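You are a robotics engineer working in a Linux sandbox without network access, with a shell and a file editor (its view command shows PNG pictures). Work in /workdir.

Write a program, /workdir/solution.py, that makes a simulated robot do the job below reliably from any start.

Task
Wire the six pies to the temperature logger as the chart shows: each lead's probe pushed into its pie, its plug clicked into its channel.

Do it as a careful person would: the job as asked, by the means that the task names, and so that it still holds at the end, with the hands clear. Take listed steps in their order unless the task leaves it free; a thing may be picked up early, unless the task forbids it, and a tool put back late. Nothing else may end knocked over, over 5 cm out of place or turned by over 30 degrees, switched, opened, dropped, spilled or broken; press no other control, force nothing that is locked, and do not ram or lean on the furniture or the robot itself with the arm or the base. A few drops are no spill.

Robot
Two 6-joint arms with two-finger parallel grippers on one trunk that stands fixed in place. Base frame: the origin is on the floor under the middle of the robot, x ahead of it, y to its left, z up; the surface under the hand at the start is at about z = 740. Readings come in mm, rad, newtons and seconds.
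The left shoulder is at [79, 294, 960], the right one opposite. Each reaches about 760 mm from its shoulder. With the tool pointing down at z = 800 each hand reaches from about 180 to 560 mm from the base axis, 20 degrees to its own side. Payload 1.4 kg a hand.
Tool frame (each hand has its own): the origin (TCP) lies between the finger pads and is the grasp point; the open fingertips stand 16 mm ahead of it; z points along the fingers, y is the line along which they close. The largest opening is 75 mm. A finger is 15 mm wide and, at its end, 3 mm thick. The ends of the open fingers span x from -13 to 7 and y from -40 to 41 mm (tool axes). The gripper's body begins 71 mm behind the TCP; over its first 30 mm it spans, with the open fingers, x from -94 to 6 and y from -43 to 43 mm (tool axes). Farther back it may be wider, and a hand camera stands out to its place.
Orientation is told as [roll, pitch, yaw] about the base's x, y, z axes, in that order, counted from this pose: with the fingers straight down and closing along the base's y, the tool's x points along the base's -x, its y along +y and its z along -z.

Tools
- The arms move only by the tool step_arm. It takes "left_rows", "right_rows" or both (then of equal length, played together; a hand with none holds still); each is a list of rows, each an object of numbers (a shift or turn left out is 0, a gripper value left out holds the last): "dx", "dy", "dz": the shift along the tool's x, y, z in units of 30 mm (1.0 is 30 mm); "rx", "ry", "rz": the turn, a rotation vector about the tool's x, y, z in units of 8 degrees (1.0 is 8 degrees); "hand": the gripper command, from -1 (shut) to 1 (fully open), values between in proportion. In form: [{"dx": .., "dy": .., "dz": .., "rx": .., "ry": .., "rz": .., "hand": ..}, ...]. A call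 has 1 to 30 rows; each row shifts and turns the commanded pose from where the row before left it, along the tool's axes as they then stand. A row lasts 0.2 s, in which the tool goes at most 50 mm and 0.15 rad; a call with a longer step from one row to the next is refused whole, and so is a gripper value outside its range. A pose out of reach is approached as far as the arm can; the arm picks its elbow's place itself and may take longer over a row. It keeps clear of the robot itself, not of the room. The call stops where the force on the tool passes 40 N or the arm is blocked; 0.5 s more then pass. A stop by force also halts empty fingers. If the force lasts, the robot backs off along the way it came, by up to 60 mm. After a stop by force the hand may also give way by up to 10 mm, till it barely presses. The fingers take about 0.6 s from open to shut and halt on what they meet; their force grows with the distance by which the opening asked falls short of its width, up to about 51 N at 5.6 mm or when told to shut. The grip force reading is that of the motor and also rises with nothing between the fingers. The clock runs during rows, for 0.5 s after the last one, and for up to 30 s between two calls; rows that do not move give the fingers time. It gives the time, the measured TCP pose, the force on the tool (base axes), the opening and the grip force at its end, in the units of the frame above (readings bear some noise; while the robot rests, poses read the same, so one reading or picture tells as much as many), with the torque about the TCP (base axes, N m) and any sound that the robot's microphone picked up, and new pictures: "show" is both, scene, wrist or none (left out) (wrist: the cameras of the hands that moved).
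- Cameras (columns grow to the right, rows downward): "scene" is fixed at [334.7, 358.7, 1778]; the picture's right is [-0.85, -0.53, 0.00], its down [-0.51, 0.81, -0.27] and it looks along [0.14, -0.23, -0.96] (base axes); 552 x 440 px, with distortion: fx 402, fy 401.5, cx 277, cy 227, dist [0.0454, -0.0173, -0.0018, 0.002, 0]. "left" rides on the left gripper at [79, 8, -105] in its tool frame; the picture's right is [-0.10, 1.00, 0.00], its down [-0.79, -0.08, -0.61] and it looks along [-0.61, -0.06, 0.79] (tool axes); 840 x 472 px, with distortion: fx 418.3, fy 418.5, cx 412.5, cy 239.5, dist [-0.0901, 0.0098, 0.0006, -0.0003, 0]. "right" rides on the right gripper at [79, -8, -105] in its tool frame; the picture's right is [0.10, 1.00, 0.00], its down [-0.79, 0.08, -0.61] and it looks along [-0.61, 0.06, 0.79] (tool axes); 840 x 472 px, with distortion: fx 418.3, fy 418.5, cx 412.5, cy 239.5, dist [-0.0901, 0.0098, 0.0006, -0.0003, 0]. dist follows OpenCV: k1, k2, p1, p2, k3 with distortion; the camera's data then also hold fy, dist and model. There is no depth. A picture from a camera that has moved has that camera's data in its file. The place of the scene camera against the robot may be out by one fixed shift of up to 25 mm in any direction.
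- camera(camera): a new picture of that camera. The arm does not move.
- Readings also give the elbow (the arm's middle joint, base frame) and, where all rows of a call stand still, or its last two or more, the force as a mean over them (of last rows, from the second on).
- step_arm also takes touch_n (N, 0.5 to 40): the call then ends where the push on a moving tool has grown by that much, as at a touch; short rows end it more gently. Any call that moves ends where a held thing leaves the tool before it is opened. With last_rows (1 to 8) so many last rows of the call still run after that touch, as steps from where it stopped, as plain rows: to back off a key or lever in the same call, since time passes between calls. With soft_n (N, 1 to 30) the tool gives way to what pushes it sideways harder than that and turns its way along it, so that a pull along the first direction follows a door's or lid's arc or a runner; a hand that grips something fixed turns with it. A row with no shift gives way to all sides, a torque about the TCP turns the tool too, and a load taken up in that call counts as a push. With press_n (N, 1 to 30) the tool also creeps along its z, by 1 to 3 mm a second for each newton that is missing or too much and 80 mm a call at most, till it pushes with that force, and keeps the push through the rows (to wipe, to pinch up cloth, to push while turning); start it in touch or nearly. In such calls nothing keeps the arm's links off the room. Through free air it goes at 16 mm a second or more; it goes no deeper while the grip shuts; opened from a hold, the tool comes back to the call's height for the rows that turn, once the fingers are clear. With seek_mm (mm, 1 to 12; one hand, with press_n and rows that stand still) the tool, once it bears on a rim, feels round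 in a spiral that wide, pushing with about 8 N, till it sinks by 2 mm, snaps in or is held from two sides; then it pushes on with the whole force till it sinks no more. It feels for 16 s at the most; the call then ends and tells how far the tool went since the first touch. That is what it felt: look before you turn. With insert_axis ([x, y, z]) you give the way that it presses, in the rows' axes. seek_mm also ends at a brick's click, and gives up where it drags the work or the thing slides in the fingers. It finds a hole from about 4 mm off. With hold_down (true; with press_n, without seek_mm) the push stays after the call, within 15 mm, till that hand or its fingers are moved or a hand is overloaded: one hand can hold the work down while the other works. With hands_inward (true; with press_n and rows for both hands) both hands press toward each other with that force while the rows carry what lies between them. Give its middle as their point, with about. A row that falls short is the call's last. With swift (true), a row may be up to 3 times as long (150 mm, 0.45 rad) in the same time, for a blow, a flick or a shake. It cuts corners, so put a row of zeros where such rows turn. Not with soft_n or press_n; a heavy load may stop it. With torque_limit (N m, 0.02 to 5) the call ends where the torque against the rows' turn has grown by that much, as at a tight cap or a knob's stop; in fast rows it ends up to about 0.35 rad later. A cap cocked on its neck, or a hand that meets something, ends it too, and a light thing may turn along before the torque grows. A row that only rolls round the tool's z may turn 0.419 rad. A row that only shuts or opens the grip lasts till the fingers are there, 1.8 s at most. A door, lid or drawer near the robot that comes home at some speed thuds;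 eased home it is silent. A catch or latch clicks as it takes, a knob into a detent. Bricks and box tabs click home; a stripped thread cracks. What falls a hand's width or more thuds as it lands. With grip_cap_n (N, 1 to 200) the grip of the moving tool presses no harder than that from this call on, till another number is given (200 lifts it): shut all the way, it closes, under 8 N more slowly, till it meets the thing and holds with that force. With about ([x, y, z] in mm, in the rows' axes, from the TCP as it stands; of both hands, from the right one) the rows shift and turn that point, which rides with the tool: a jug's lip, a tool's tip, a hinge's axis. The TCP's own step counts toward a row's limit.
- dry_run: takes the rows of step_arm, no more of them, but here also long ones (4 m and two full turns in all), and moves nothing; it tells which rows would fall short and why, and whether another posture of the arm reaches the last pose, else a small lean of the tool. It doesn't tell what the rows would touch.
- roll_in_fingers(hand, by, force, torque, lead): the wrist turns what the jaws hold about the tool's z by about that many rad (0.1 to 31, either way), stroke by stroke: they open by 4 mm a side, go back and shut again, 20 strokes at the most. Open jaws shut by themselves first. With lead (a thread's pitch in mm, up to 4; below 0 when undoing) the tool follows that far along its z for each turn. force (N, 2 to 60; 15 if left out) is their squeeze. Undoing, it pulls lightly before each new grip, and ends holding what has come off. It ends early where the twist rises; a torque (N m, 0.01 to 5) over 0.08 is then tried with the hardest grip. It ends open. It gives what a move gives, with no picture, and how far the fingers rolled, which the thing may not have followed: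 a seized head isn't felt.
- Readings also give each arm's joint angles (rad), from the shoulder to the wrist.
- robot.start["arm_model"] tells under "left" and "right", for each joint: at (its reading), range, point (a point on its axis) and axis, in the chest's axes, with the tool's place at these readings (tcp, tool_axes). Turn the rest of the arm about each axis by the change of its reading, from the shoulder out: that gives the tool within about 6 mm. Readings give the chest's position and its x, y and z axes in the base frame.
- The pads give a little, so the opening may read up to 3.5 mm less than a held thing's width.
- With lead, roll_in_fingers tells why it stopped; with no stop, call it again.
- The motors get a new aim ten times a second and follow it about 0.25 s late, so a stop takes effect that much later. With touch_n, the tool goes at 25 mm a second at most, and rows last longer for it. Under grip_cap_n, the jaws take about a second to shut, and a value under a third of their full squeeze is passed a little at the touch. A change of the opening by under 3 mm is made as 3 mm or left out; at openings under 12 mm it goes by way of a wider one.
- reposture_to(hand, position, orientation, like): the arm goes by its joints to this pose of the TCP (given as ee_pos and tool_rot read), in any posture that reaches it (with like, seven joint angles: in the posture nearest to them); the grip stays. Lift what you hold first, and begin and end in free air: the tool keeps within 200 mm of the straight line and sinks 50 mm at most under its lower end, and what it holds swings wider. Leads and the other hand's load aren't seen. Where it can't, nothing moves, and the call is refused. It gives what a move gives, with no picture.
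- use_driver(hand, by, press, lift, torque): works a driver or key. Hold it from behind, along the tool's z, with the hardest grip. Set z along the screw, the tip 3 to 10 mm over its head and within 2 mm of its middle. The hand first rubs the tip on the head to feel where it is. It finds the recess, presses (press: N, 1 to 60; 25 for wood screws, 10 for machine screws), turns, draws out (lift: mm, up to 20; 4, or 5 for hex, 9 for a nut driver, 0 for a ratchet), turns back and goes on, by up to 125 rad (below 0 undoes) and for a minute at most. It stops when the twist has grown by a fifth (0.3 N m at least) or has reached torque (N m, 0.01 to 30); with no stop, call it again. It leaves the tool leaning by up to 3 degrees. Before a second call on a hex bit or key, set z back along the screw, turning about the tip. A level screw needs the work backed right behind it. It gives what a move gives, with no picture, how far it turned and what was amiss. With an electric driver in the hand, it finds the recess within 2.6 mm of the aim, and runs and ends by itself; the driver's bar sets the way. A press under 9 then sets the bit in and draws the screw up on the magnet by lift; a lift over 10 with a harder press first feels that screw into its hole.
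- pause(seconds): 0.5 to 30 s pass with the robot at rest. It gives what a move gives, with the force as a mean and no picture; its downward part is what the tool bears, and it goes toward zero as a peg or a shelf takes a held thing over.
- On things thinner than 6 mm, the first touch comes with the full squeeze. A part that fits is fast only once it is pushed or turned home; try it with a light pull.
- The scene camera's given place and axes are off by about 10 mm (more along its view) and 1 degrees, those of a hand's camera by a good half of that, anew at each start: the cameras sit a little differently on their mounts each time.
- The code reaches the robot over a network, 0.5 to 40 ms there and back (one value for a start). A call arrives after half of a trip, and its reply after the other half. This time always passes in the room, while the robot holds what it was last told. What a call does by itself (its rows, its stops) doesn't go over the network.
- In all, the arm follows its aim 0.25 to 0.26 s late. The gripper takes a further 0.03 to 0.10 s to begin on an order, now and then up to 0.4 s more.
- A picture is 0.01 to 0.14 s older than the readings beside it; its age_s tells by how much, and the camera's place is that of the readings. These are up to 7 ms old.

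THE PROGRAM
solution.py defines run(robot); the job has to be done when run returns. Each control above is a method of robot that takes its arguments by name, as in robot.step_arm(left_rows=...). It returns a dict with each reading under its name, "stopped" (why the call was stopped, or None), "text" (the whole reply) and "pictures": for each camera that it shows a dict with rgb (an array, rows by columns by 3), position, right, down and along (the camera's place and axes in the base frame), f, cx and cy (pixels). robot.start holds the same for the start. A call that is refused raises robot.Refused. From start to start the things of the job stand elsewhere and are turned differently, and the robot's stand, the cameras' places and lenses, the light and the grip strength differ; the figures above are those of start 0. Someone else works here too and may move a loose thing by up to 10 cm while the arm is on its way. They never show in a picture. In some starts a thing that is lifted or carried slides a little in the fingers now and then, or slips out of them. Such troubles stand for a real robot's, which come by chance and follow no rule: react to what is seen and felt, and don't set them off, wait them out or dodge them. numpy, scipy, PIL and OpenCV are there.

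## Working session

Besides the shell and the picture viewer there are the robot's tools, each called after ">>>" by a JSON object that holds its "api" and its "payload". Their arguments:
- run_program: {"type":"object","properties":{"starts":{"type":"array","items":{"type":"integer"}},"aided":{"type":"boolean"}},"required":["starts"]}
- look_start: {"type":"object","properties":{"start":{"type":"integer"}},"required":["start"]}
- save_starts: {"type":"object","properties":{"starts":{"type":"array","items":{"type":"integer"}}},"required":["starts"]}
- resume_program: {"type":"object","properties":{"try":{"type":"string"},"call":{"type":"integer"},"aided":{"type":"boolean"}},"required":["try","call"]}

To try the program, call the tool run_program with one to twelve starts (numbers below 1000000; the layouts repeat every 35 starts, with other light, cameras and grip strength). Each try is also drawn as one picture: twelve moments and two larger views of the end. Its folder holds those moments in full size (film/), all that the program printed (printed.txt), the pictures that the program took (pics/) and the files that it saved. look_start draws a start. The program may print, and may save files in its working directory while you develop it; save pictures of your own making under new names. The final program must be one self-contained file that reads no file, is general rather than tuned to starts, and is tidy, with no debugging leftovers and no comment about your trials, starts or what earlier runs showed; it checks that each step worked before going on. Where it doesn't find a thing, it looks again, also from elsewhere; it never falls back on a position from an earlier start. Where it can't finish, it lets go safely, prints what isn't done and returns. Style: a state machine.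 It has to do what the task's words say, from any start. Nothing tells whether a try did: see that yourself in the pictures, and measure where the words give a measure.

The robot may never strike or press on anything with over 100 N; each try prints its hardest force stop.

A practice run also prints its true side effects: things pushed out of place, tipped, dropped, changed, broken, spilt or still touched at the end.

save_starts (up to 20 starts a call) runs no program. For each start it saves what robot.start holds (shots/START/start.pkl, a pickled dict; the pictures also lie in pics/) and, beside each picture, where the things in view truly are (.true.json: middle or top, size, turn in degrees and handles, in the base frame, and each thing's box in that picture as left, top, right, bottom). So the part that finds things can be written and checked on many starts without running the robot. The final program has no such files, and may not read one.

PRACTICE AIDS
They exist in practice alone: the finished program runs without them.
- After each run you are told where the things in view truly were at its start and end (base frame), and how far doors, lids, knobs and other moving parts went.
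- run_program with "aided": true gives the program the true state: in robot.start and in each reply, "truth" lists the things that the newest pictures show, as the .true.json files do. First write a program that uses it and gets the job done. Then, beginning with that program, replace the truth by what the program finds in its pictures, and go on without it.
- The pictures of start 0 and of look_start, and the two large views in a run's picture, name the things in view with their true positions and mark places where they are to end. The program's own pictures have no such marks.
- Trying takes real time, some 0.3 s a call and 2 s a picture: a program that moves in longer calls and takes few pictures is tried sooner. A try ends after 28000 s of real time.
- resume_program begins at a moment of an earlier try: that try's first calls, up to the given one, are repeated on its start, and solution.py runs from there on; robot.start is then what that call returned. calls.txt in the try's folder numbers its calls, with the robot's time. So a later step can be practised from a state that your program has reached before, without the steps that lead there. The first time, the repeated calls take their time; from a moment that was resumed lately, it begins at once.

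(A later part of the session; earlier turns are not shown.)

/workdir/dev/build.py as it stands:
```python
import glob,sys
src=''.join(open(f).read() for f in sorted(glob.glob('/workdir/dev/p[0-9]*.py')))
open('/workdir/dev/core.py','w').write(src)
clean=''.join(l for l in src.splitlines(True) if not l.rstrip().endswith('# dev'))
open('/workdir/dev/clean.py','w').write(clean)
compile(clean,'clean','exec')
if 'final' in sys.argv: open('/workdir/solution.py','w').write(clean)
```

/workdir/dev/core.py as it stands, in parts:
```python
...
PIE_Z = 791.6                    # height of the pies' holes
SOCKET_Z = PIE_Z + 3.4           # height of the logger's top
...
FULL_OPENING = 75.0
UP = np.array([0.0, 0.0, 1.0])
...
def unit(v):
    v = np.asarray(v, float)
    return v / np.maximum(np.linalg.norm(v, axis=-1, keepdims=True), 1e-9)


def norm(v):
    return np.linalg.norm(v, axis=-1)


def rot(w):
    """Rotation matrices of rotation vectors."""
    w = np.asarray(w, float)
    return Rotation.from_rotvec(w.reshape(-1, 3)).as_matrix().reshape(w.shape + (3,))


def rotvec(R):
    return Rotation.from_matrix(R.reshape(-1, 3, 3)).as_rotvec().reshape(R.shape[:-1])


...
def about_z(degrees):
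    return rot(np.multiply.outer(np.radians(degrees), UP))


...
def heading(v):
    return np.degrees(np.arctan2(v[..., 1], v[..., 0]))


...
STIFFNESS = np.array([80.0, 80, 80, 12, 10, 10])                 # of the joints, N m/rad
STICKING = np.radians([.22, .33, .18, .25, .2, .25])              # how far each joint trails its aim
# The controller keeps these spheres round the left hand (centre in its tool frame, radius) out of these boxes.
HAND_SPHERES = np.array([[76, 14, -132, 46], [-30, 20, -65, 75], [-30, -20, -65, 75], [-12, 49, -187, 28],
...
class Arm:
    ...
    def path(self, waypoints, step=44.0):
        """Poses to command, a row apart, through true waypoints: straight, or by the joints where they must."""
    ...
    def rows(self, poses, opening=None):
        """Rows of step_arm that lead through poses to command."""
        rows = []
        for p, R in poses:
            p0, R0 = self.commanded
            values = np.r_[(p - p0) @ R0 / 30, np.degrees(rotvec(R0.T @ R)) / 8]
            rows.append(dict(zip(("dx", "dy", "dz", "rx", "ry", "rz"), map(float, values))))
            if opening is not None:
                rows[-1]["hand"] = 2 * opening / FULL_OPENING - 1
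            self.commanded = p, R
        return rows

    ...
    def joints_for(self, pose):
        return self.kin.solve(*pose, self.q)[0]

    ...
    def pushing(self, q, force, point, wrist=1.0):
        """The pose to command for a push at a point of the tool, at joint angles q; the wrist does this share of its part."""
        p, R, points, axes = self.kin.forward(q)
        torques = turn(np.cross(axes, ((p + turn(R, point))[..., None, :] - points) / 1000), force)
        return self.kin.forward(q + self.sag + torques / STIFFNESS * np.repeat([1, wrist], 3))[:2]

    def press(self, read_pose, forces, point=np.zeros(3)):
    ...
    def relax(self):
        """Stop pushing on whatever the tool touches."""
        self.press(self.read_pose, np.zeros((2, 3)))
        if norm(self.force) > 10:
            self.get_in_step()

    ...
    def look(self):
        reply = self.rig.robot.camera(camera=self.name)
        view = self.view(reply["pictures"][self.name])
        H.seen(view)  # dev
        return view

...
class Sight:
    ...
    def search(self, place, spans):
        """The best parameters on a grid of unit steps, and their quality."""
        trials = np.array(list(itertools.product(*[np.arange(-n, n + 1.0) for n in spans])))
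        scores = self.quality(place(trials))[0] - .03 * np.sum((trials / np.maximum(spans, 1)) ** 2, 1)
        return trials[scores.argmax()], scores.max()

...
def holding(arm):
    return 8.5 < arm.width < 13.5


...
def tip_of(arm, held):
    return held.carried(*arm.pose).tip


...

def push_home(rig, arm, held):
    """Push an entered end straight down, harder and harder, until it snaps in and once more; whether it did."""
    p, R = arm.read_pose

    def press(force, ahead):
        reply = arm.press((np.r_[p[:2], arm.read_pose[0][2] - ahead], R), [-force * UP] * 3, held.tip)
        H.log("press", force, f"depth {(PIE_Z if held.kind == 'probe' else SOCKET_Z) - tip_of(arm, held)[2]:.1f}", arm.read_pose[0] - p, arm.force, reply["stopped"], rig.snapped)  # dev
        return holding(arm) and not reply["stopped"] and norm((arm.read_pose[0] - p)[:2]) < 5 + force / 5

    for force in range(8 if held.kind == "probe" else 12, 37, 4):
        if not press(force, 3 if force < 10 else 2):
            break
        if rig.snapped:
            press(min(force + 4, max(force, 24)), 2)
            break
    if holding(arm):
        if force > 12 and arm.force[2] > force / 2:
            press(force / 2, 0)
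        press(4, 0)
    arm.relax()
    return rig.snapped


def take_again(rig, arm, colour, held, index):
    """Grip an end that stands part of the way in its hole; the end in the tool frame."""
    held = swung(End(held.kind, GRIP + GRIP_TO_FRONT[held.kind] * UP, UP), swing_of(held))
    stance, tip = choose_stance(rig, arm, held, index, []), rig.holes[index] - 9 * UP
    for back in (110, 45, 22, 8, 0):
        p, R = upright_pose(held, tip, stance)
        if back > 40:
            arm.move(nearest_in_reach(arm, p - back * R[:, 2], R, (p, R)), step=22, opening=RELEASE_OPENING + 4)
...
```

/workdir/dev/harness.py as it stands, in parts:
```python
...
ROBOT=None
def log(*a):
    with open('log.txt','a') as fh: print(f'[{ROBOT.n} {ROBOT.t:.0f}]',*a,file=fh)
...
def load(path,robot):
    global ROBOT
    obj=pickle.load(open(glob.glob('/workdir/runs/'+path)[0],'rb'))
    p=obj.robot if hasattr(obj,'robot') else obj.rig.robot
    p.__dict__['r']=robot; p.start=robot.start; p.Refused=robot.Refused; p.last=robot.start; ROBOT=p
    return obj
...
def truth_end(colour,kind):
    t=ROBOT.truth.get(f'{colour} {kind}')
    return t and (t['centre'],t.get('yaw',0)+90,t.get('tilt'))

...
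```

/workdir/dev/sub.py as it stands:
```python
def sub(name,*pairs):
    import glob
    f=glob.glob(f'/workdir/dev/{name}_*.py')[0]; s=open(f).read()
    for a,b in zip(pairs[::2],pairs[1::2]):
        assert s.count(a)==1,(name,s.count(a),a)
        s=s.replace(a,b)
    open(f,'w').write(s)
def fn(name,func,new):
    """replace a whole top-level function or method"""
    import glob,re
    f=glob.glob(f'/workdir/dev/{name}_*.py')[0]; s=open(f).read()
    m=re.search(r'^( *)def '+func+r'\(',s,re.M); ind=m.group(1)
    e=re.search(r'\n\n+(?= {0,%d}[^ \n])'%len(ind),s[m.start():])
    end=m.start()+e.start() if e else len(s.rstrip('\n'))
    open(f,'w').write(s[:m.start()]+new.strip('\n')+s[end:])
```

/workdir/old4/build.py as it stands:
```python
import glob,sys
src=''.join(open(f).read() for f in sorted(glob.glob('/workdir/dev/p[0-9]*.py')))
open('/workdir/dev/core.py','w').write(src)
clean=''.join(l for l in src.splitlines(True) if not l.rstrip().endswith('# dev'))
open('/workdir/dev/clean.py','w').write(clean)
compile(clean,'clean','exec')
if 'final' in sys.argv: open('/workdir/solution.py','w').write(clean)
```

View /workdir/tmp/m.png

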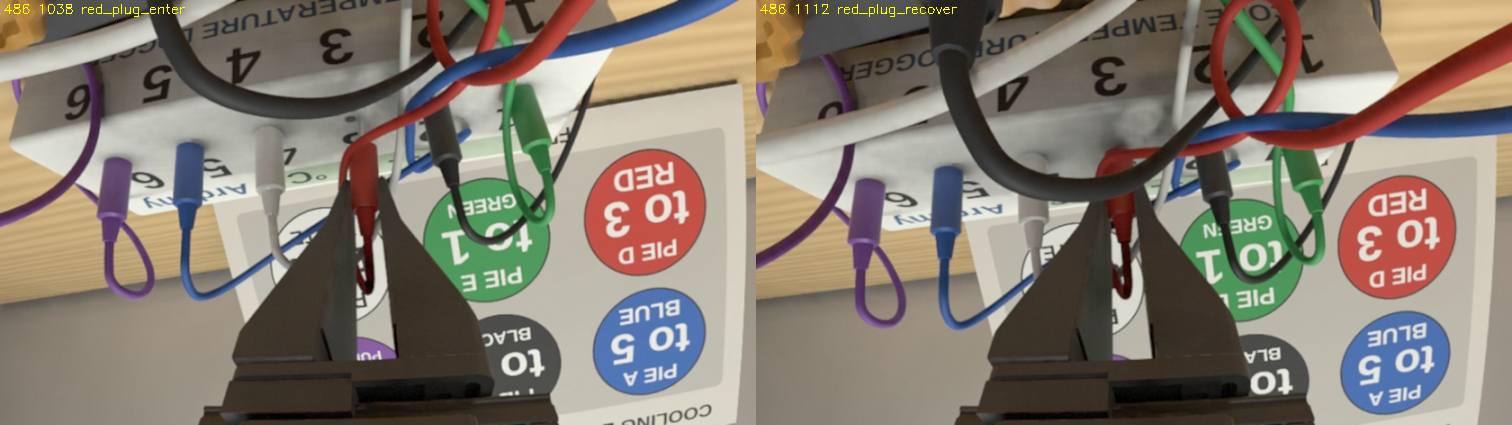

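```bash
cd /workdir; grep -h -B1 "press [0-9]* depth.*blocked" runs/0[34]*/log.txt | grep RESYNC | sed 's/.*measured one \[\([^]]*\)\] \[.*/\1/' | python3 -c "
import sys,numpy as np
for l in sys.stdin:
    try: v=np.array(l.split(),float); print(v,round(np.linalg.norm(v)))
    except Exception as e: print(l[:100])
"; ls runs/040_start455/ck | grep white_plug; ls tmp/*.py | head -30; python3 - <<'E'
import sys,pickle,glob; sys.path.insert(0,'/workdir/dev')
from core import *
for f,F in (('040_start455/ck/*white_plug_push*',(24,28)),('040_start461/ck/*black_plug_push*',(20,24)),('040_start467/ck/*black_plug_push*',(20,24)),('040_start486/ck/*red_plug_push*',(32,36)),('040_start477/ck/*black_probe_push*',(24,28)),('040_start477/ck/*red_plug_push*',(28,32)),('040_start461/ck/*green_probe_push*',(12,16))):
    job=pickle.load(open(glob.glob('/workdir/runs/'+f)[0],'rb')); arm=job.arm
    for force in F:
        p,R=arm.pushing(arm.q,-force*UP,job.held.tip)
        print(f[9:12],force,norm(p-arm.read_pose[0]).round(),np.degrees(norm(rotvec(R@arm.read_pose[1].T))).round(1),np.degrees(arm.joints_for((p,R))-arm.q).round(1), np.degrees(arm.q).round())
E
```

```text
[141.2 128.7 234.1] 302
[146.   99.2 187.8] 258
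[139.4  92.2 184.8] 249
[133.5  89.7 182.1] 243
[123.6 115.9 214.7] 274
[124.2 117.1 219.8] 278
[130.5 100.3 198.6] 258
300_white_plug_seek.pkl
304_white_plug_approach.pkl
307_white_plug_pick.pkl
320_white_plug_lift.pkl
322_white_plug_swing.pkl
336_white_plug_hover.pkl
339_white_plug_enter.pkl
360_white_plug_push.pkl
405_white_plug_recover.pkl
411_white_plug_release.pkl
tmp/a.py
tmp/e.py
tmp/e1.py
tmp/e2.py
tmp/e3.py
tmp/m_left.py
tmp/stub_full.py
tmp/t.py
tmp/z.py
455 24 210.0 33.3 [ 0.1 11.   5.6 16.7  0.5 -0.4] [35. 56. 67. 10. 92.  4.]
455 28 242.0 38.9 [ 0.1 12.7  6.7 19.4  0.5 -0.4] [35. 56. 67. 10. 92.  4.]
461 20 228.0 33.5 [ 0.1  9.5  7.1 16.8  0.1 -0.2] [43. 78. 30. 15. 91.  0.]
461 24 270.0 40.2 [ 0.1 11.5  8.4 20.3  0.1 -0.2] [43. 78. 30. 15. 91.  0.]
467 20 207.0 32.2 [ 0.   9.   6.5 16.7  1.9 -0.5] [35. 57. 65.  3. 82. -5.]
467 24 245.0 38.7 [ 0.  10.9  7.7 20.1  2.2 -0.6] [35. 57. 65.  3. 82. -5.]
486 32 206.0 35.5 [-0.2 12.8  7.3 14.7 -7.2 -0.1] [ 39.  53.  63.  34. 111.  28.]
486 36 229.0 39.9 [-0.2 14.4  8.3 16.5 -8.  -0.1] [ 39.  53.  63.  34. 111.  28.]
477 24 121.0 24.0 [ 0.1  5.5  5.3 13.1  0.6  0.6] [ 39.   2. 138.   5.  85. -11.]
477 28 140.0 28.0 [ 0.1  6.5  6.2 15.2  0.7  0.6] [ 39.   2. 138.   5.  85. -11.]
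477 28 175.0 31.0 [-0.4  9.3  7.5 13.9  3.4  0.1] [ 41.  38.  91.  17.  75. -19.]
477 32 198.0 35.4 [-0.4 10.7  8.5 15.9  4.1  0.1] [ 41.  38.  91.  17.  75. -19.]
461 12 60.0 11.1 [ 0.1  2.6  2.9  5.5 -0.3  0. ] [ 30.  15. 126.   6.  91.   3.]
461 16 80.0 14.8 [ 0.1  3.7  3.7  7.3 -0.3  0. ] [ 30.  15. 126.   6.  91.   3.]
```

```bash
cd /workdir; python3 - <<'E'
import sys; sys.path.insert(0,'/workdir/dev')
from sub import *
sub('p2','rows[-1]["hand"] = 2 * opening / FULL_OPENING - 1','rows[-1]["hand"] = min(2 * opening / FULL_OPENING - 1, 1.0)')
E
python3 dev/build.py
cat > solution.py <<'E'
import sys; sys.path.insert(0,'/workdir/dev')
from core import *
import harness as H
def run(robot):
    job=H.load('040_start455/ck/360_*',robot); rig,arm,held=job.rig,job.arm,job.held
    p,R=arm.read_pose; name=job.task.colour+' '+job.task.kind
    ay=unit(R[:,1]*[1,1,0]); ax=np.cross(ay,UP)
    def press(force,pitch=0,roll=0):
        T=rot(np.radians(pitch*ay+roll*ax)); t=R@held.tip
        P=np.r_[p[:2],arm.read_pose[0][2]-1]+(t-T@t)*[1,1,0]
        r=arm.press((P,T@R),[-force*UP]*3,held.tip)
        rig.robot.camera(camera=arm.name); tr=H.ROBOT.truth[name]
        w=np.degrees(rotvec(arm.read_pose[1]@R.T)); M=arm.torque-np.cross(t/1000,arm.force)
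        print(force,pitch,roll,'d',arm.read_pose[0]-p,'rot',np.array([w@ay,w@ax,w[2]]),'F',np.array([arm.force@ax,arm.force@ay,arm.force[2]]),'M',f'{M@ay:.2f} {M@ax:.2f}',tr['centre'],tr.get('tilt'),tr.get('yaw'),r['stopped'],rig.snapped)
    for f in (4,10,16): press(f)
    for a,b in ((2,0),(4,0),(6,0),(3,2),(3,4),(3,0),(3,-2),(3,-4),(0,0),(-2,0),(-4,0)):
        if not rig.snapped: press(16,a,b)
    press(4); arm.relax()
E
```

```text
(no output)
```

>>> {"api": "resume_program", "payload": {"try": "040_start455", "call": 360, "aided": true}}

```text
start 455: the program ran to its end; ended at 353 s after 46 calls; force stops 0; side effects: lg white lead plug is still touched; picture: runs/041_start455/film.png
truly, at the start (base frame, mm): red lead middle [533.0, 528.0, 743.0]; red probe middle [404.0, 489.0, 746.0], turned -65.0 degrees; red plug middle [426.0, 457.0, 746.0], turned -65.0 degrees; blue lead middle [609.0, 324.0, 743.0]; blue probe middle [493.0, 390.0, 746.0], turned -112.0 degrees; blue plug middle [485.0, 353.0, 746.0], turned -112.0 degrees; green lead middle [584.0, 234.0, 743.0]; green probe middle [461.0, 289.0, 746.0], turned -106.0 degrees; green plug middle [457.0, 250.0, 746.0], turned -106.0 degrees; black lead middle [498.0, -160.0, 743.0]; black probe middle [372.0, -112.0, 746.0], turned -103.0 degrees; black plug middle [370.0, -150.0, 746.0], turned -103.0 degrees; white lead middle [580.0, -225.0, 743.0]; white probe middle [446.0, -222.0, 746.0], turned -83.0 degrees; white plug middle [456.0, -260.0, 746.0], turned -83.0 degrees; purple lead middle [537.0, -385.0, 743.0]
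truly, at the end (base frame, mm): red lead middle [533.0, 528.0, 743.0]; red probe middle [404.0, 489.0, 746.0], turned -65.0 degrees; red plug middle [426.0, 457.0, 746.0], turned -65.0 degrees; blue lead middle [609.0, 324.0, 743.0]; blue probe middle [493.0, 390.0, 746.0], turned -112.0 degrees; blue plug middle [485.0, 353.0, 746.0], turned -112.0 degrees; green lead middle [584.0, 234.0, 743.0]; green probe middle [461.0, 289.0, 746.0], turned -106.0 degrees; green plug middle [457.0, 250.0, 746.0], turned -106.0 degrees; black lead middle [543.0, 158.0, 819.0]; black probe middle [468.0, 78.0, 798.0], turned -62.0 degrees; black plug middle [572.0, 124.0, 808.0], turned -29.0 degrees; white lead middle [501.0, 80.0, 835.0]; white probe middle [380.0, 4.0, 798.0], turned -64.0 degrees; white plug middle [572.0, 53.0, 811.0], turned -39.0 degrees; purple lead middle [537.0, -385.0, 743.0]
4 0 0 d [0.1 0.2 0. ] rot [ 0.  -0.2 -0.1] F [-3.1 -0.1  4.9] M -0.04 -0.04 [572.0, 53.0, 813.0] 1 -32.0 None False
10 0 0 d [-0.7 -0.2 -2.2] rot [ 0.4 -0.6 -0.3] F [-5.7 -1.2 12.6] M -0.21 0.04 [572.0, 53.0, 813.0] 2 -32.0 None False
16 0 0 d [-1.6 -1.9 -5. ] rot [ 1.  -0.9 -0.3] F [-3.9 -0.3 16.8] M -0.07 0.00 [572.0, 53.0, 812.0] 2 -32.0 None False
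16 2 0 d [-0.4 -0.9 -4.6] rot [ 2.9 -0.9 -0.3] F [-6.3 -0.9 19.9] M -0.40 0.10 [573.0, 54.0, 812.0] 4 -33.0 None False
16 4 0 d [ 0.3 -1.5 -4.1] rot [ 5.2 -1.  -0.4] F [-11.9  -0.2  19.7] M -0.81 0.02 [573.0, 54.0, 812.0] 4 -33.0 None False
16 6 0 d [ 0.9 -0.9 -3.2] rot [ 7.5 -1.  -0.6] F [-7.3 -0.7 18. ] M -0.43 0.03 [573.0, 54.0, 812.0] 4 -33.0 None False
16 3 2 d [ 1.2 -3.3 -4.2] rot [ 4.5  0.1 -0.5] F [-3.6  0.4 19.8] M -0.05 -0.12 [572.0, 53.0, 812.0] 2 -33.0 None False
16 3 4 d [ 1.7 -4.7 -5.2] rot [ 4.2  1.7 -0.4] F [-7.8  0.  19.2] M -0.31 -0.08 [573.0, 53.0, 811.0] 2 -33.0 None False
16 3 0 d [ 0.3 -0.7 -4.1] rot [ 4.1  0.  -0.2] F [-1.4 -1.2 18.6] M -0.01 0.08 [573.0, 53.0, 811.0] 3 -33.0 None False
16 3 -2 d [-1.  -0.3 -4.9] rot [ 4.3 -1.6 -0.8] F [-6.8 -1.9 17. ] M -0.46 0.28 [572.0, 54.0, 811.0] 3 -34.0 None False
16 3 -4 d [-1.   0.2 -5. ] rot [ 4.2 -3.2 -1.1] F [-6.6 -1.7 18.3] M -0.31 0.31 [572.0, 54.0, 811.0] 3 -34.0 None False
16 0 0 d [-0.9 -1.8 -6.3] rot [ 1.1 -1.9 -1.3] F [-2.6 -0.3 18.4] M -0.07 0.02 [572.0, 53.0, 811.0] 3 -36.0 None False
16 -2 0 d [-1.2 -2.6 -7. ] rot [-1.3 -1.3 -1. ] F [-1.3 -1.1 17.5] M 0.07 0.07 [572.0, 53.0, 811.0] 3 -38.0 None False
16 -4 0 d [-1.3 -2.8 -8.3] rot [-3.8 -1.2 -0.9] F [-3.9 -0.5 18.7] M -0.12 0.02 [572.0, 53.0, 811.0] 2 -39.0 None False
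4 0 0 d [ 1.8  0.6 -2.9] rot [-0.3 -0.9 -0.9] F [-5.5 -0.9  4.2] M -0.37 0.11 [573.0, 53.0, 811.0] 3 -39.0 None False
```

```bash
cd /workdir; cat > tmp/exp_push.py <<'E'
import sys; sys.path.insert(0,'/workdir/dev')
from core import *
import harness as H
def setup(robot,ck):
    job=H.load(ck,robot); rig,arm,held=job.rig,job.arm,job.held
    p,R=arm.read_pose; name=job.task.colour+' '+job.task.kind
    ay=unit(R[:,1]*[1,1,0]); ax=np.cross(ay,UP)
    def press(force,pitch=0,roll=0,fx=0,fy=0,tw=0,n=3):
        T=rot(np.radians(pitch*ay+roll*ax+tw*UP)); t=R@held.tip
        P=np.r_[p[:2],arm.read_pose[0][2]-1]+(t-T@t)*[1,1,0]
        r=arm.press((P,T@R),[-force*UP+fx*ax+fy*ay]*n,held.tip)
        rig.robot.camera(camera=arm.name); tr=H.ROBOT.truth[name]
        w=np.degrees(rotvec(arm.read_pose[1]@R.T)); M=arm.torque-np.cross(t/1000,arm.force); d=arm.read_pose[0]-p
        print(force,pitch,roll,fx,fy,tw,'d',np.array([d@ax,d@ay,d[2]]),'rot',np.array([w@ay,w@ax,w[2]]),'F',np.array([arm.force@ax,arm.force@ay,arm.force[2]]),'M',f'{M@ay:.2f} {M@ax:.2f}',np.int_(tr['centre']),tr.get('tilt'),tr.get('yaw'),bool(r['stopped']),rig.snapped)
    return rig,arm,press
E
cat > solution.py <<'E'
import sys; sys.path.insert(0,'/workdir/tmp')
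from exp_push import *
def run(robot):
    rig,arm,press=setup(robot,'040_start455/ck/360_*')
    press(16)
    for k in (dict(fx=-4),dict(fx=-7),dict(fx=-4,fy=3),dict(fx=-4,fy=-3),dict(fx=-4,tw=8),dict(fx=-4,tw=-8),dict(fx=-4,n=15)):
        if not rig.snapped: press(18,**k)
    for k in (dict(fx=-4),dict(fx=-4,pitch=-3),dict(fx=-4,roll=3),dict(fx=-4,roll=5),dict(fx=-4,roll=-3),dict(fx=-4,pitch=2)):
        if not rig.snapped: press(23,**k)
    press(4); arm.relax()
E
```

```text
(no output)
```

>>> {"api": "resume_program", "payload": {"try": "040_start455", "call": 360, "aided": true}}

```text
start 455: the program ran to its end; ended at 340 s after 13 calls; force stops 0; side effects: lg white lead plug is still touched; lg white lead is still touched; picture: runs/042_start455/film.png
truly, at the start (base frame, mm): red lead middle [533.0, 528.0, 743.0]; red probe middle [404.0, 489.0, 746.0], turned -65.0 degrees; red plug middle [426.0, 457.0, 746.0], turned -65.0 degrees; blue lead middle [609.0, 324.0, 743.0]; blue probe middle [493.0, 390.0, 746.0], turned -112.0 degrees; blue plug middle [485.0, 353.0, 746.0], turned -112.0 degrees; green lead middle [584.0, 234.0, 743.0]; green probe middle [461.0, 289.0, 746.0], turned -106.0 degrees; green plug middle [457.0, 250.0, 746.0], turned -106.0 degrees; black lead middle [498.0, -160.0, 743.0]; black probe middle [372.0, -112.0, 746.0], turned -103.0 degrees; black plug middle [370.0, -150.0, 746.0], turned -103.0 degrees; white lead middle [580.0, -225.0, 743.0]; white probe middle [446.0, -222.0, 746.0], turned -83.0 degrees; white plug middle [456.0, -260.0, 746.0], turned -83.0 degrees; purple lead middle [537.0, -385.0, 743.0]
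truly, at the end (base frame, mm): red lead middle [533.0, 528.0, 743.0]; red probe middle [404.0, 489.0, 746.0], turned -65.0 degrees; red plug middle [426.0, 457.0, 746.0], turned -65.0 degrees; blue lead middle [609.0, 324.0, 743.0]; blue probe middle [493.0, 390.0, 746.0], turned -112.0 degrees; blue plug middle [485.0, 353.0, 746.0], turned -112.0 degrees; green lead middle [584.0, 234.0, 743.0]; green probe middle [461.0, 289.0, 746.0], turned -106.0 degrees; green plug middle [457.0, 250.0, 746.0], turned -106.0 degrees; black lead middle [543.0, 158.0, 819.0]; black probe middle [468.0, 78.0, 798.0], turned -63.0 degrees; black plug middle [572.0, 124.0, 807.0], turned -29.0 degrees; white lead middle [500.0, 80.0, 834.0]; white probe middle [380.0, 4.0, 798.0], turned -64.0 degrees; white plug middle [572.0, 53.0, 807.0], turned -33.0 degrees; purple lead middle [537.0, -385.0, 743.0]
16 0 0 0 0 0 d [-3.1 -0.3 -5.2] rot [ 0.7 -0.9 -0.3] F [-2.2 -0.6 16.9] M -0.03 -0.01 [572  53 812] 2 -32.0 False False
18 0 0 -4 0 0 d [-6.2 -0.7 -9.3] rot [ 1.4 -1.  -0.2] F [-0.7 -1.7 20.8] M -0.08 0.06 [572  53 811] 2 -32.0 False False
18 0 0 -7 0 0 d [ -6.9  -1.1 -14.5] rot [ 1.8 -1.1 -0.4] F [ 0.2 -0.7 22.6] M -0.05 0.06 [572  53 807] 2 -33.0 False True
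4 0 0 0 0 0 d [ 0.4 -1.6 -6.9] rot [ 0.  -0.5 -0.7] F [-9.9 -0.7  9.3] M -0.43 0.12 [572  53 807] 2 -33.0 False True
```

```bash
cd /workdir; mkdir -p old9; cp dev/p?_*.py old9/; python3 - <<'E'
import sys; sys.path.insert(0,'/workdir/dev')
from sub import *
sub('p2','''        return self.kin.forward(q + self.sag + torques / STIFFNESS * np.repeat([1, wrist], 3))[:2]
''','''        wound = torques / STIFFNESS * np.repeat([1, wrist], 3)
        return self.kin.forward(q + self.sag + wound / np.maximum(np.abs(wound).max(-1, keepdims=True) / MOST_WOUND, 1))[:2]
''','''# The controller keeps these spheres''','''MOST_WOUND = .31                                                  # a joint much farther from its aim counts as blocked
# The controller keeps these spheres''')
fn('p7','push_home','''
def push_home(rig, arm, held):
    """Push an entered end down, harder and harder, until it snaps in and once more; whether it did.

    If a straight push is not enough, the end is also swayed, so that it passes through the line of its hole."""
    p, R = arm.read_pose
    tip, forward = R @ held.tip, heading(np.cross(R[:, 1], UP))

    def press(force, ahead, sway=(0, 0, 0)):
        sway, phase = np.array(sway)[:, None], np.arange(len(sway))
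        leans = rot(np.radians(2.5) * sway * about_z(forward + 75 * phase)[..., 0])
        places = np.r_[p[:2], arm.read_pose[0][2] - ahead] + tip - leans @ tip
        reply = arm.press((places, leans @ R), -force * (UP + .25 * sway * about_z(forward - 90 + 30 * phase)[..., 0]), held.tip)
        H.log("press", force, f"depth {(PIE_Z if held.kind == 'probe' else SOCKET_Z) - tip_of(arm, held)[2]:.1f}", arm.read_pose[0] - p, arm.force, len(sway), reply["stopped"], rig.snapped)  # dev
        return holding(arm) and not reply["stopped"] and norm((arm.read_pose[0] - p)[:2]) < 5 + force / 4

    straight, swaying = (0, 0, 0), np.r_[.5, np.ones(14), .5, 0]
    for force, sway in [(force, straight) for force in (8, 12, 16, 20)][held.kind == "plug":] + [(force, swaying) for force in (20, 24, 28, 32)]:
        if not press(force, 3 if force < 10 else 2, sway):
            break
        if rig.snapped:
            press(min(force + 4, max(force, 24)), 2)
            break
    if holding(arm):
        if force > 12 and arm.force[2] > force / 2:
            press(force / 2, 0)
        press(4, 0)
    arm.relax()
    return rig.snapped
''')
E
python3 dev/build.py; ls runs/040_start{459,465,477,455,486}/ck/*push* | tr '\n' ' ' | sed 's/runs.040_start//g; s/.ck//g; s/_push.pkl//g'
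cat > solution.py <<'E'
import sys,os,glob,re; sys.path.insert(0,'/workdir/dev')
from core import *
import harness as H
def run(robot):
    st=re.search(r'start(\d+)',os.getcwd())[1]
    best=min(glob.glob(f'/workdir/runs/040_start{st}/ck/*_push.pkl'),key=lambda f:abs(H.pickle.load(open(f,'rb')).rig.robot.t-robot.start['t']))
    job=H.load(best.split('runs/')[1],robot)
    print(push_home(job.rig,job.arm,job.held)); job.arm.look(); print(H.truth_end(job.task.colour,job.task.kind))
    print(''.join(l for l in open('log.txt') if 'press' in l or 'wrist' in l))
E
```

```text
455/1048_red_plug 455/130_bl_probe 455/205_bl_plug 455/282_white_probe 455/360_white_plug 455/490_purple_plug 455/566_purple_probe 455/642_green_plug 455/722_green_probe 455/814_blue_probe 455/891_blue_plug 455/971_red_probe 459/1049_red_probe 459/1142_red_plug 459/126_bl_probe 459/196_bl_plug 459/279_white_probe 459/377_white_plug 459/513_purple_plug 459/604_purple_probe 459/685_green_plug 459/760_green_probe 459/860_blue_probe 459/892_blue_probe 459/973_blue_plug 465/124_bl_probe 465/203_bl_plug 465/276_white_probe 465/347_white_plug 465/431_purple_plug 465/511_purple_probe 465/585_green_plug 465/664_green_probe 465/751_blue_probe 465/834_blue_plug 465/912_red_probe 465/992_red_plug 477/1171_blue_plug 477/1251_red_probe 477/131_bl_probe 477/1340_red_plug 477/1428_blue_probe 477/219_bl_plug 477/297_white_probe 477/393_white_plug 477/489_purple_plug 477/570_purple_probe 477/656_green_plug 477/731_green_probe 486/1048_red_plug 486/129_bl_probe 486/204_bl_plug 486/279_white_probe 486/355_white_plug 486/506_purple_plug 486/577_purple_probe 486/665_green_plug 486/742_green_probe 486/817_blue_probe 486/898_blue_plug 486/971_red_probe 
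```

>>> {"api": "resume_program", "payload": {"try": "040_start455", "call": 360, "aided": true}}

```text
start 455: the program ran to its end; ended at 346 s after 16 calls; force stops 0; side effects: lg white lead plug is still touched; picture: runs/043_start455/film.png
truly, at the start (base frame, mm): red lead middle [533.0, 528.0, 743.0]; red probe middle [404.0, 489.0, 746.0], turned -65.0 degrees; red plug middle [426.0, 457.0, 746.0], turned -65.0 degrees; blue lead middle [609.0, 324.0, 743.0]; blue probe middle [493.0, 390.0, 746.0], turned -112.0 degrees; blue plug middle [485.0, 353.0, 746.0], turned -112.0 degrees; green lead middle [584.0, 234.0, 743.0]; green probe middle [461.0, 289.0, 746.0], turned -106.0 degrees; green plug middle [457.0, 250.0, 746.0], turned -106.0 degrees; black lead middle [498.0, -160.0, 743.0]; black probe middle [372.0, -112.0, 746.0], turned -103.0 degrees; black plug middle [370.0, -150.0, 746.0], turned -103.0 degrees; white lead middle [580.0, -225.0, 743.0]; white probe middle [446.0, -222.0, 746.0], turned -83.0 degrees; white plug middle [456.0, -260.0, 746.0], turned -83.0 degrees; purple lead middle [537.0, -385.0, 743.0]
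truly, at the end (base frame, mm): red lead middle [533.0, 528.0, 743.0]; red probe middle [404.0, 489.0, 746.0], turned -65.0 degrees; red plug middle [426.0, 457.0, 746.0], turned -65.0 degrees; blue lead middle [609.0, 324.0, 743.0]; blue probe middle [493.0, 390.0, 746.0], turned -112.0 degrees; blue plug middle [485.0, 353.0, 746.0], turned -112.0 degrees; green lead middle [584.0, 234.0, 743.0]; green probe middle [461.0, 289.0, 746.0], turned -106.0 degrees; green plug middle [457.0, 250.0, 746.0], turned -106.0 degrees; black lead middle [543.0, 158.0, 819.0]; black probe middle [468.0, 78.0, 798.0], turned -62.0 degrees; black plug middle [572.0, 124.0, 807.0], turned -29.0 degrees; white lead middle [500.0, 80.0, 834.0]; white probe middle [380.0, 4.0, 798.0], turned -64.0 degrees; white plug middle [572.0, 53.0, 807.0], turned -37.0 degrees; purple lead middle [537.0, -385.0, 743.0]
True
([572.0, 53.0, 807.0], 53.0, 2)
[362 334] press 12 depth 13.8 [-1.1 -0.8 -2.8] [-3.2 -2.3 12.1] 3 None False
[364 336] press 16 depth 16.3 [-2.1 -1.4 -5.5] [-2.3 -1.9 17.3] 3 None False
[366 337] press 20 depth 18.9 [-2.1 -2.6 -8. ] [-5.2 -4.  22.2] 3 None False
[368 341] press 20 depth 25.5 [ -3.2  -3.1 -14.3] [-3.2 -2.  20.6] 17 None True
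[370 342] press 24 depth 33.2 [ -4.3  -5.7 -21.6] [-4.7 -3.5 26.1] 3 None True
[372 344] press 10.0 depth 20.7 [ 0.6 -0.4 -9.2] [-6.7 -5.3 15.5] 3 None True
[374 345] press 4 depth 18.5 [ 1.3  0.6 -7.1] [-3.8 -1.3  5.3] 3 None True
```

>>> {"api": "resume_program", "payload": {"try": "040_start486", "call": 1048, "aided": true}}

```text
start 486: the program ran to its end; ended at 966 s after 18 calls; force stops 1, the hardest at 40 N; side effects: lg red lead plug is still touched; lg red lead is still touched; lg blue lead is still touched; lg white lead is still touched; picture: runs/044_start486/film.png
truly, at the start (base frame, mm): red lead middle [446.0, 317.0, 743.0]; red probe middle [325.0, 382.0, 746.0], turned -112.0 degrees; red plug middle [324.0, 342.0, 746.0], turned -107.0 degrees; blue lead middle [449.0, 243.0, 743.0]; blue probe middle [320.0, 282.0, 746.0], turned -101.0 degrees; blue plug middle [322.0, 244.0, 746.0], turned -95.0 degrees; green lead middle [540.0, 118.0, 743.0]; green probe middle [430.0, 195.0, 746.0], turned -116.0 degrees; green plug middle [419.0, 158.0, 746.0], turned -116.0 degrees; black lead middle [447.0, -178.0, 743.0]; black probe middle [313.0, -186.0, 746.0], turned -78.0 degrees; black plug middle [327.0, -222.0, 746.0], turned -78.0 degrees; white lead middle [578.0, -228.0, 743.0]; white probe middle [445.0, -215.0, 746.0], turned -87.0 degrees; white plug middle [452.0, -253.0, 746.0], turned -87.0 degrees; purple lead middle [443.0, -416.0, 743.0]
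truly, at the end (base frame, mm): red lead middle [465.0, 20.0, 830.0]; red probe middle [344.0, 59.0, 798.0], turned -117.0 degrees; red plug middle [529.0, -10.0, 807.0], turned -81.0 degrees; blue lead middle [519.0, -2.0, 826.0]; blue probe middle [426.0, 60.0, 798.0], turned -112.0 degrees; blue plug middle [525.0, -81.0, 807.0], turned 47.0 degrees; green lead middle [446.0, 25.0, 813.0]; green probe middle [346.0, -23.0, 798.0], turned 119.0 degrees; green plug middle [533.0, 62.0, 807.0], turned -101.0 degrees; black lead middle [509.0, 54.0, 807.0]; black probe middle [428.0, -22.0, 798.0], turned -63.0 degrees; black plug middle [531.0, 27.0, 807.0], turned -68.0 degrees; white lead middle [461.0, -28.0, 831.0]; white probe middle [347.0, -105.0, 798.0], turned -69.0 degrees; white plug middle [527.0, -45.0, 807.0], turned -15.0 degrees; purple lead middle [505.0, -127.0, 803.0]
True
([529.0, -10.0, 807.0], 9.0, 2)
[1050 950] press 12 depth 12.6 [-1.9 -0.6 -3.7] [-1.6  1.1 10.5] 3 None False
[1052 951] press 16 depth 14.9 [-2.9 -0.4 -6. ] [-2.1  2.3 16.7] 3 None False
[1054 952] press 20 depth 16.7 [-3.6 -0.2 -7.9] [-1.4  0.7 20.4] 3 None False
[1056 956] press 20 depth 22.9 [ -4.1   0.  -13.6] [-2.1  3.3 20.7] 17 None False
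[1058 961] press 24 depth 28.6 [ -5.7   0.5 -19.4] [ 2.  -2.2 24.3] 17 None True
[1060 962] press 24 depth 31.8 [ -6.4   0.5 -22.6] [-1.6  2.8 24.7] 3 None True
[1062 963] press 12.0 depth 23.7 [ -1.6   0.  -13.5] [-2.   2.9 15.4] 3 None True
[1064 965] press 4 depth 19.3 [ 0.1  1.  -9.7] [-3.1  5.1  4.6] 3 None True
```

```bash
cd /workdir; grep -h "STATE blue\|TROUBLE\|ends blue\|MOVED" runs/040_start483/log.txt | cut -c1-190 | head -40
```

```text
[669 599] STATE blue_probe_seek cpu26
[671 602] ends blue | plug [404.4 370.8 745.9] 34 q0.63 s1.09 l0.44 f1.00 True | probe [381.8 403.9 745.9] 39 q0.63 s1.09 l0.23 f1.00 True
[673 604] ends blue | probe [382.8 403.  745.9] 39 q0.75 s1.20 l0.31 f1.00 True | plug [404.6 369.8 745.9] 32 q0.73 s1.18 l0.57 f1.00 True
[673 604] STATE blue_probe_approach cpu27 [397.0, 384.0, 746.0] 90
[676 606] STATE blue_probe_pick cpu27
[684 612] STATE blue_probe_lift cpu27
[686 613] STATE blue_probe_swing cpu27
[706 635] STATE blue_probe_hover cpu28
[709 637] STATE blue_probe_enter cpu28
[736 661] STATE blue_probe_push cpu29
[753 672] STATE blue_probe_release cpu29
[758 677] STATE blue_plug_seek cpu29
[760 679] ends blue
[762 680] ends blue
[764 682] ends blue
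[766 683] ends blue
[768 687] ends blue | plug [313.1 203.1 747.1] 6 q0.76 s1.09 l0.67 f1.00 True
[770 692] ends blue
[772 693] ends blue
[774 696] ends blue
[776 698] ends blue
[778 703] ends blue
[780 705] ends blue
[782 708] ends blue
[784 710] ends blue
[784 710] TROUBLE the blue plug is not found
[784 710] STATE blue_plug_recover cpu43 [327.0, 192.0, 746.0] 90
[786 711] STATE blue_plug_retreat cpu43
[787 712] TROUBLE 1.0026666666666664 is not a number from -1 to 1
[787 712] STATE blue_plug_seek cpu43
[789 714] ends blue
[791 715] ends blue
[793 716] ends blue
[795 717] ends blue
[797 722] ends blue | plug [311.9 204.6 748.6] 13 q0.74 s1.14 l0.75 f1.00 True
[799 726] ends blue
[801 727] ends blue
[803 730] ends blue | plug [307.6 210.9 754.6] 177 q0.37 s0.61 l0.21 f0.60 False
[805 733] ends blue
[807 736] ends blue | plug [379.9 217.7 760.3] 113 q0.50 s0.67 l0.05 f0.98 False
```

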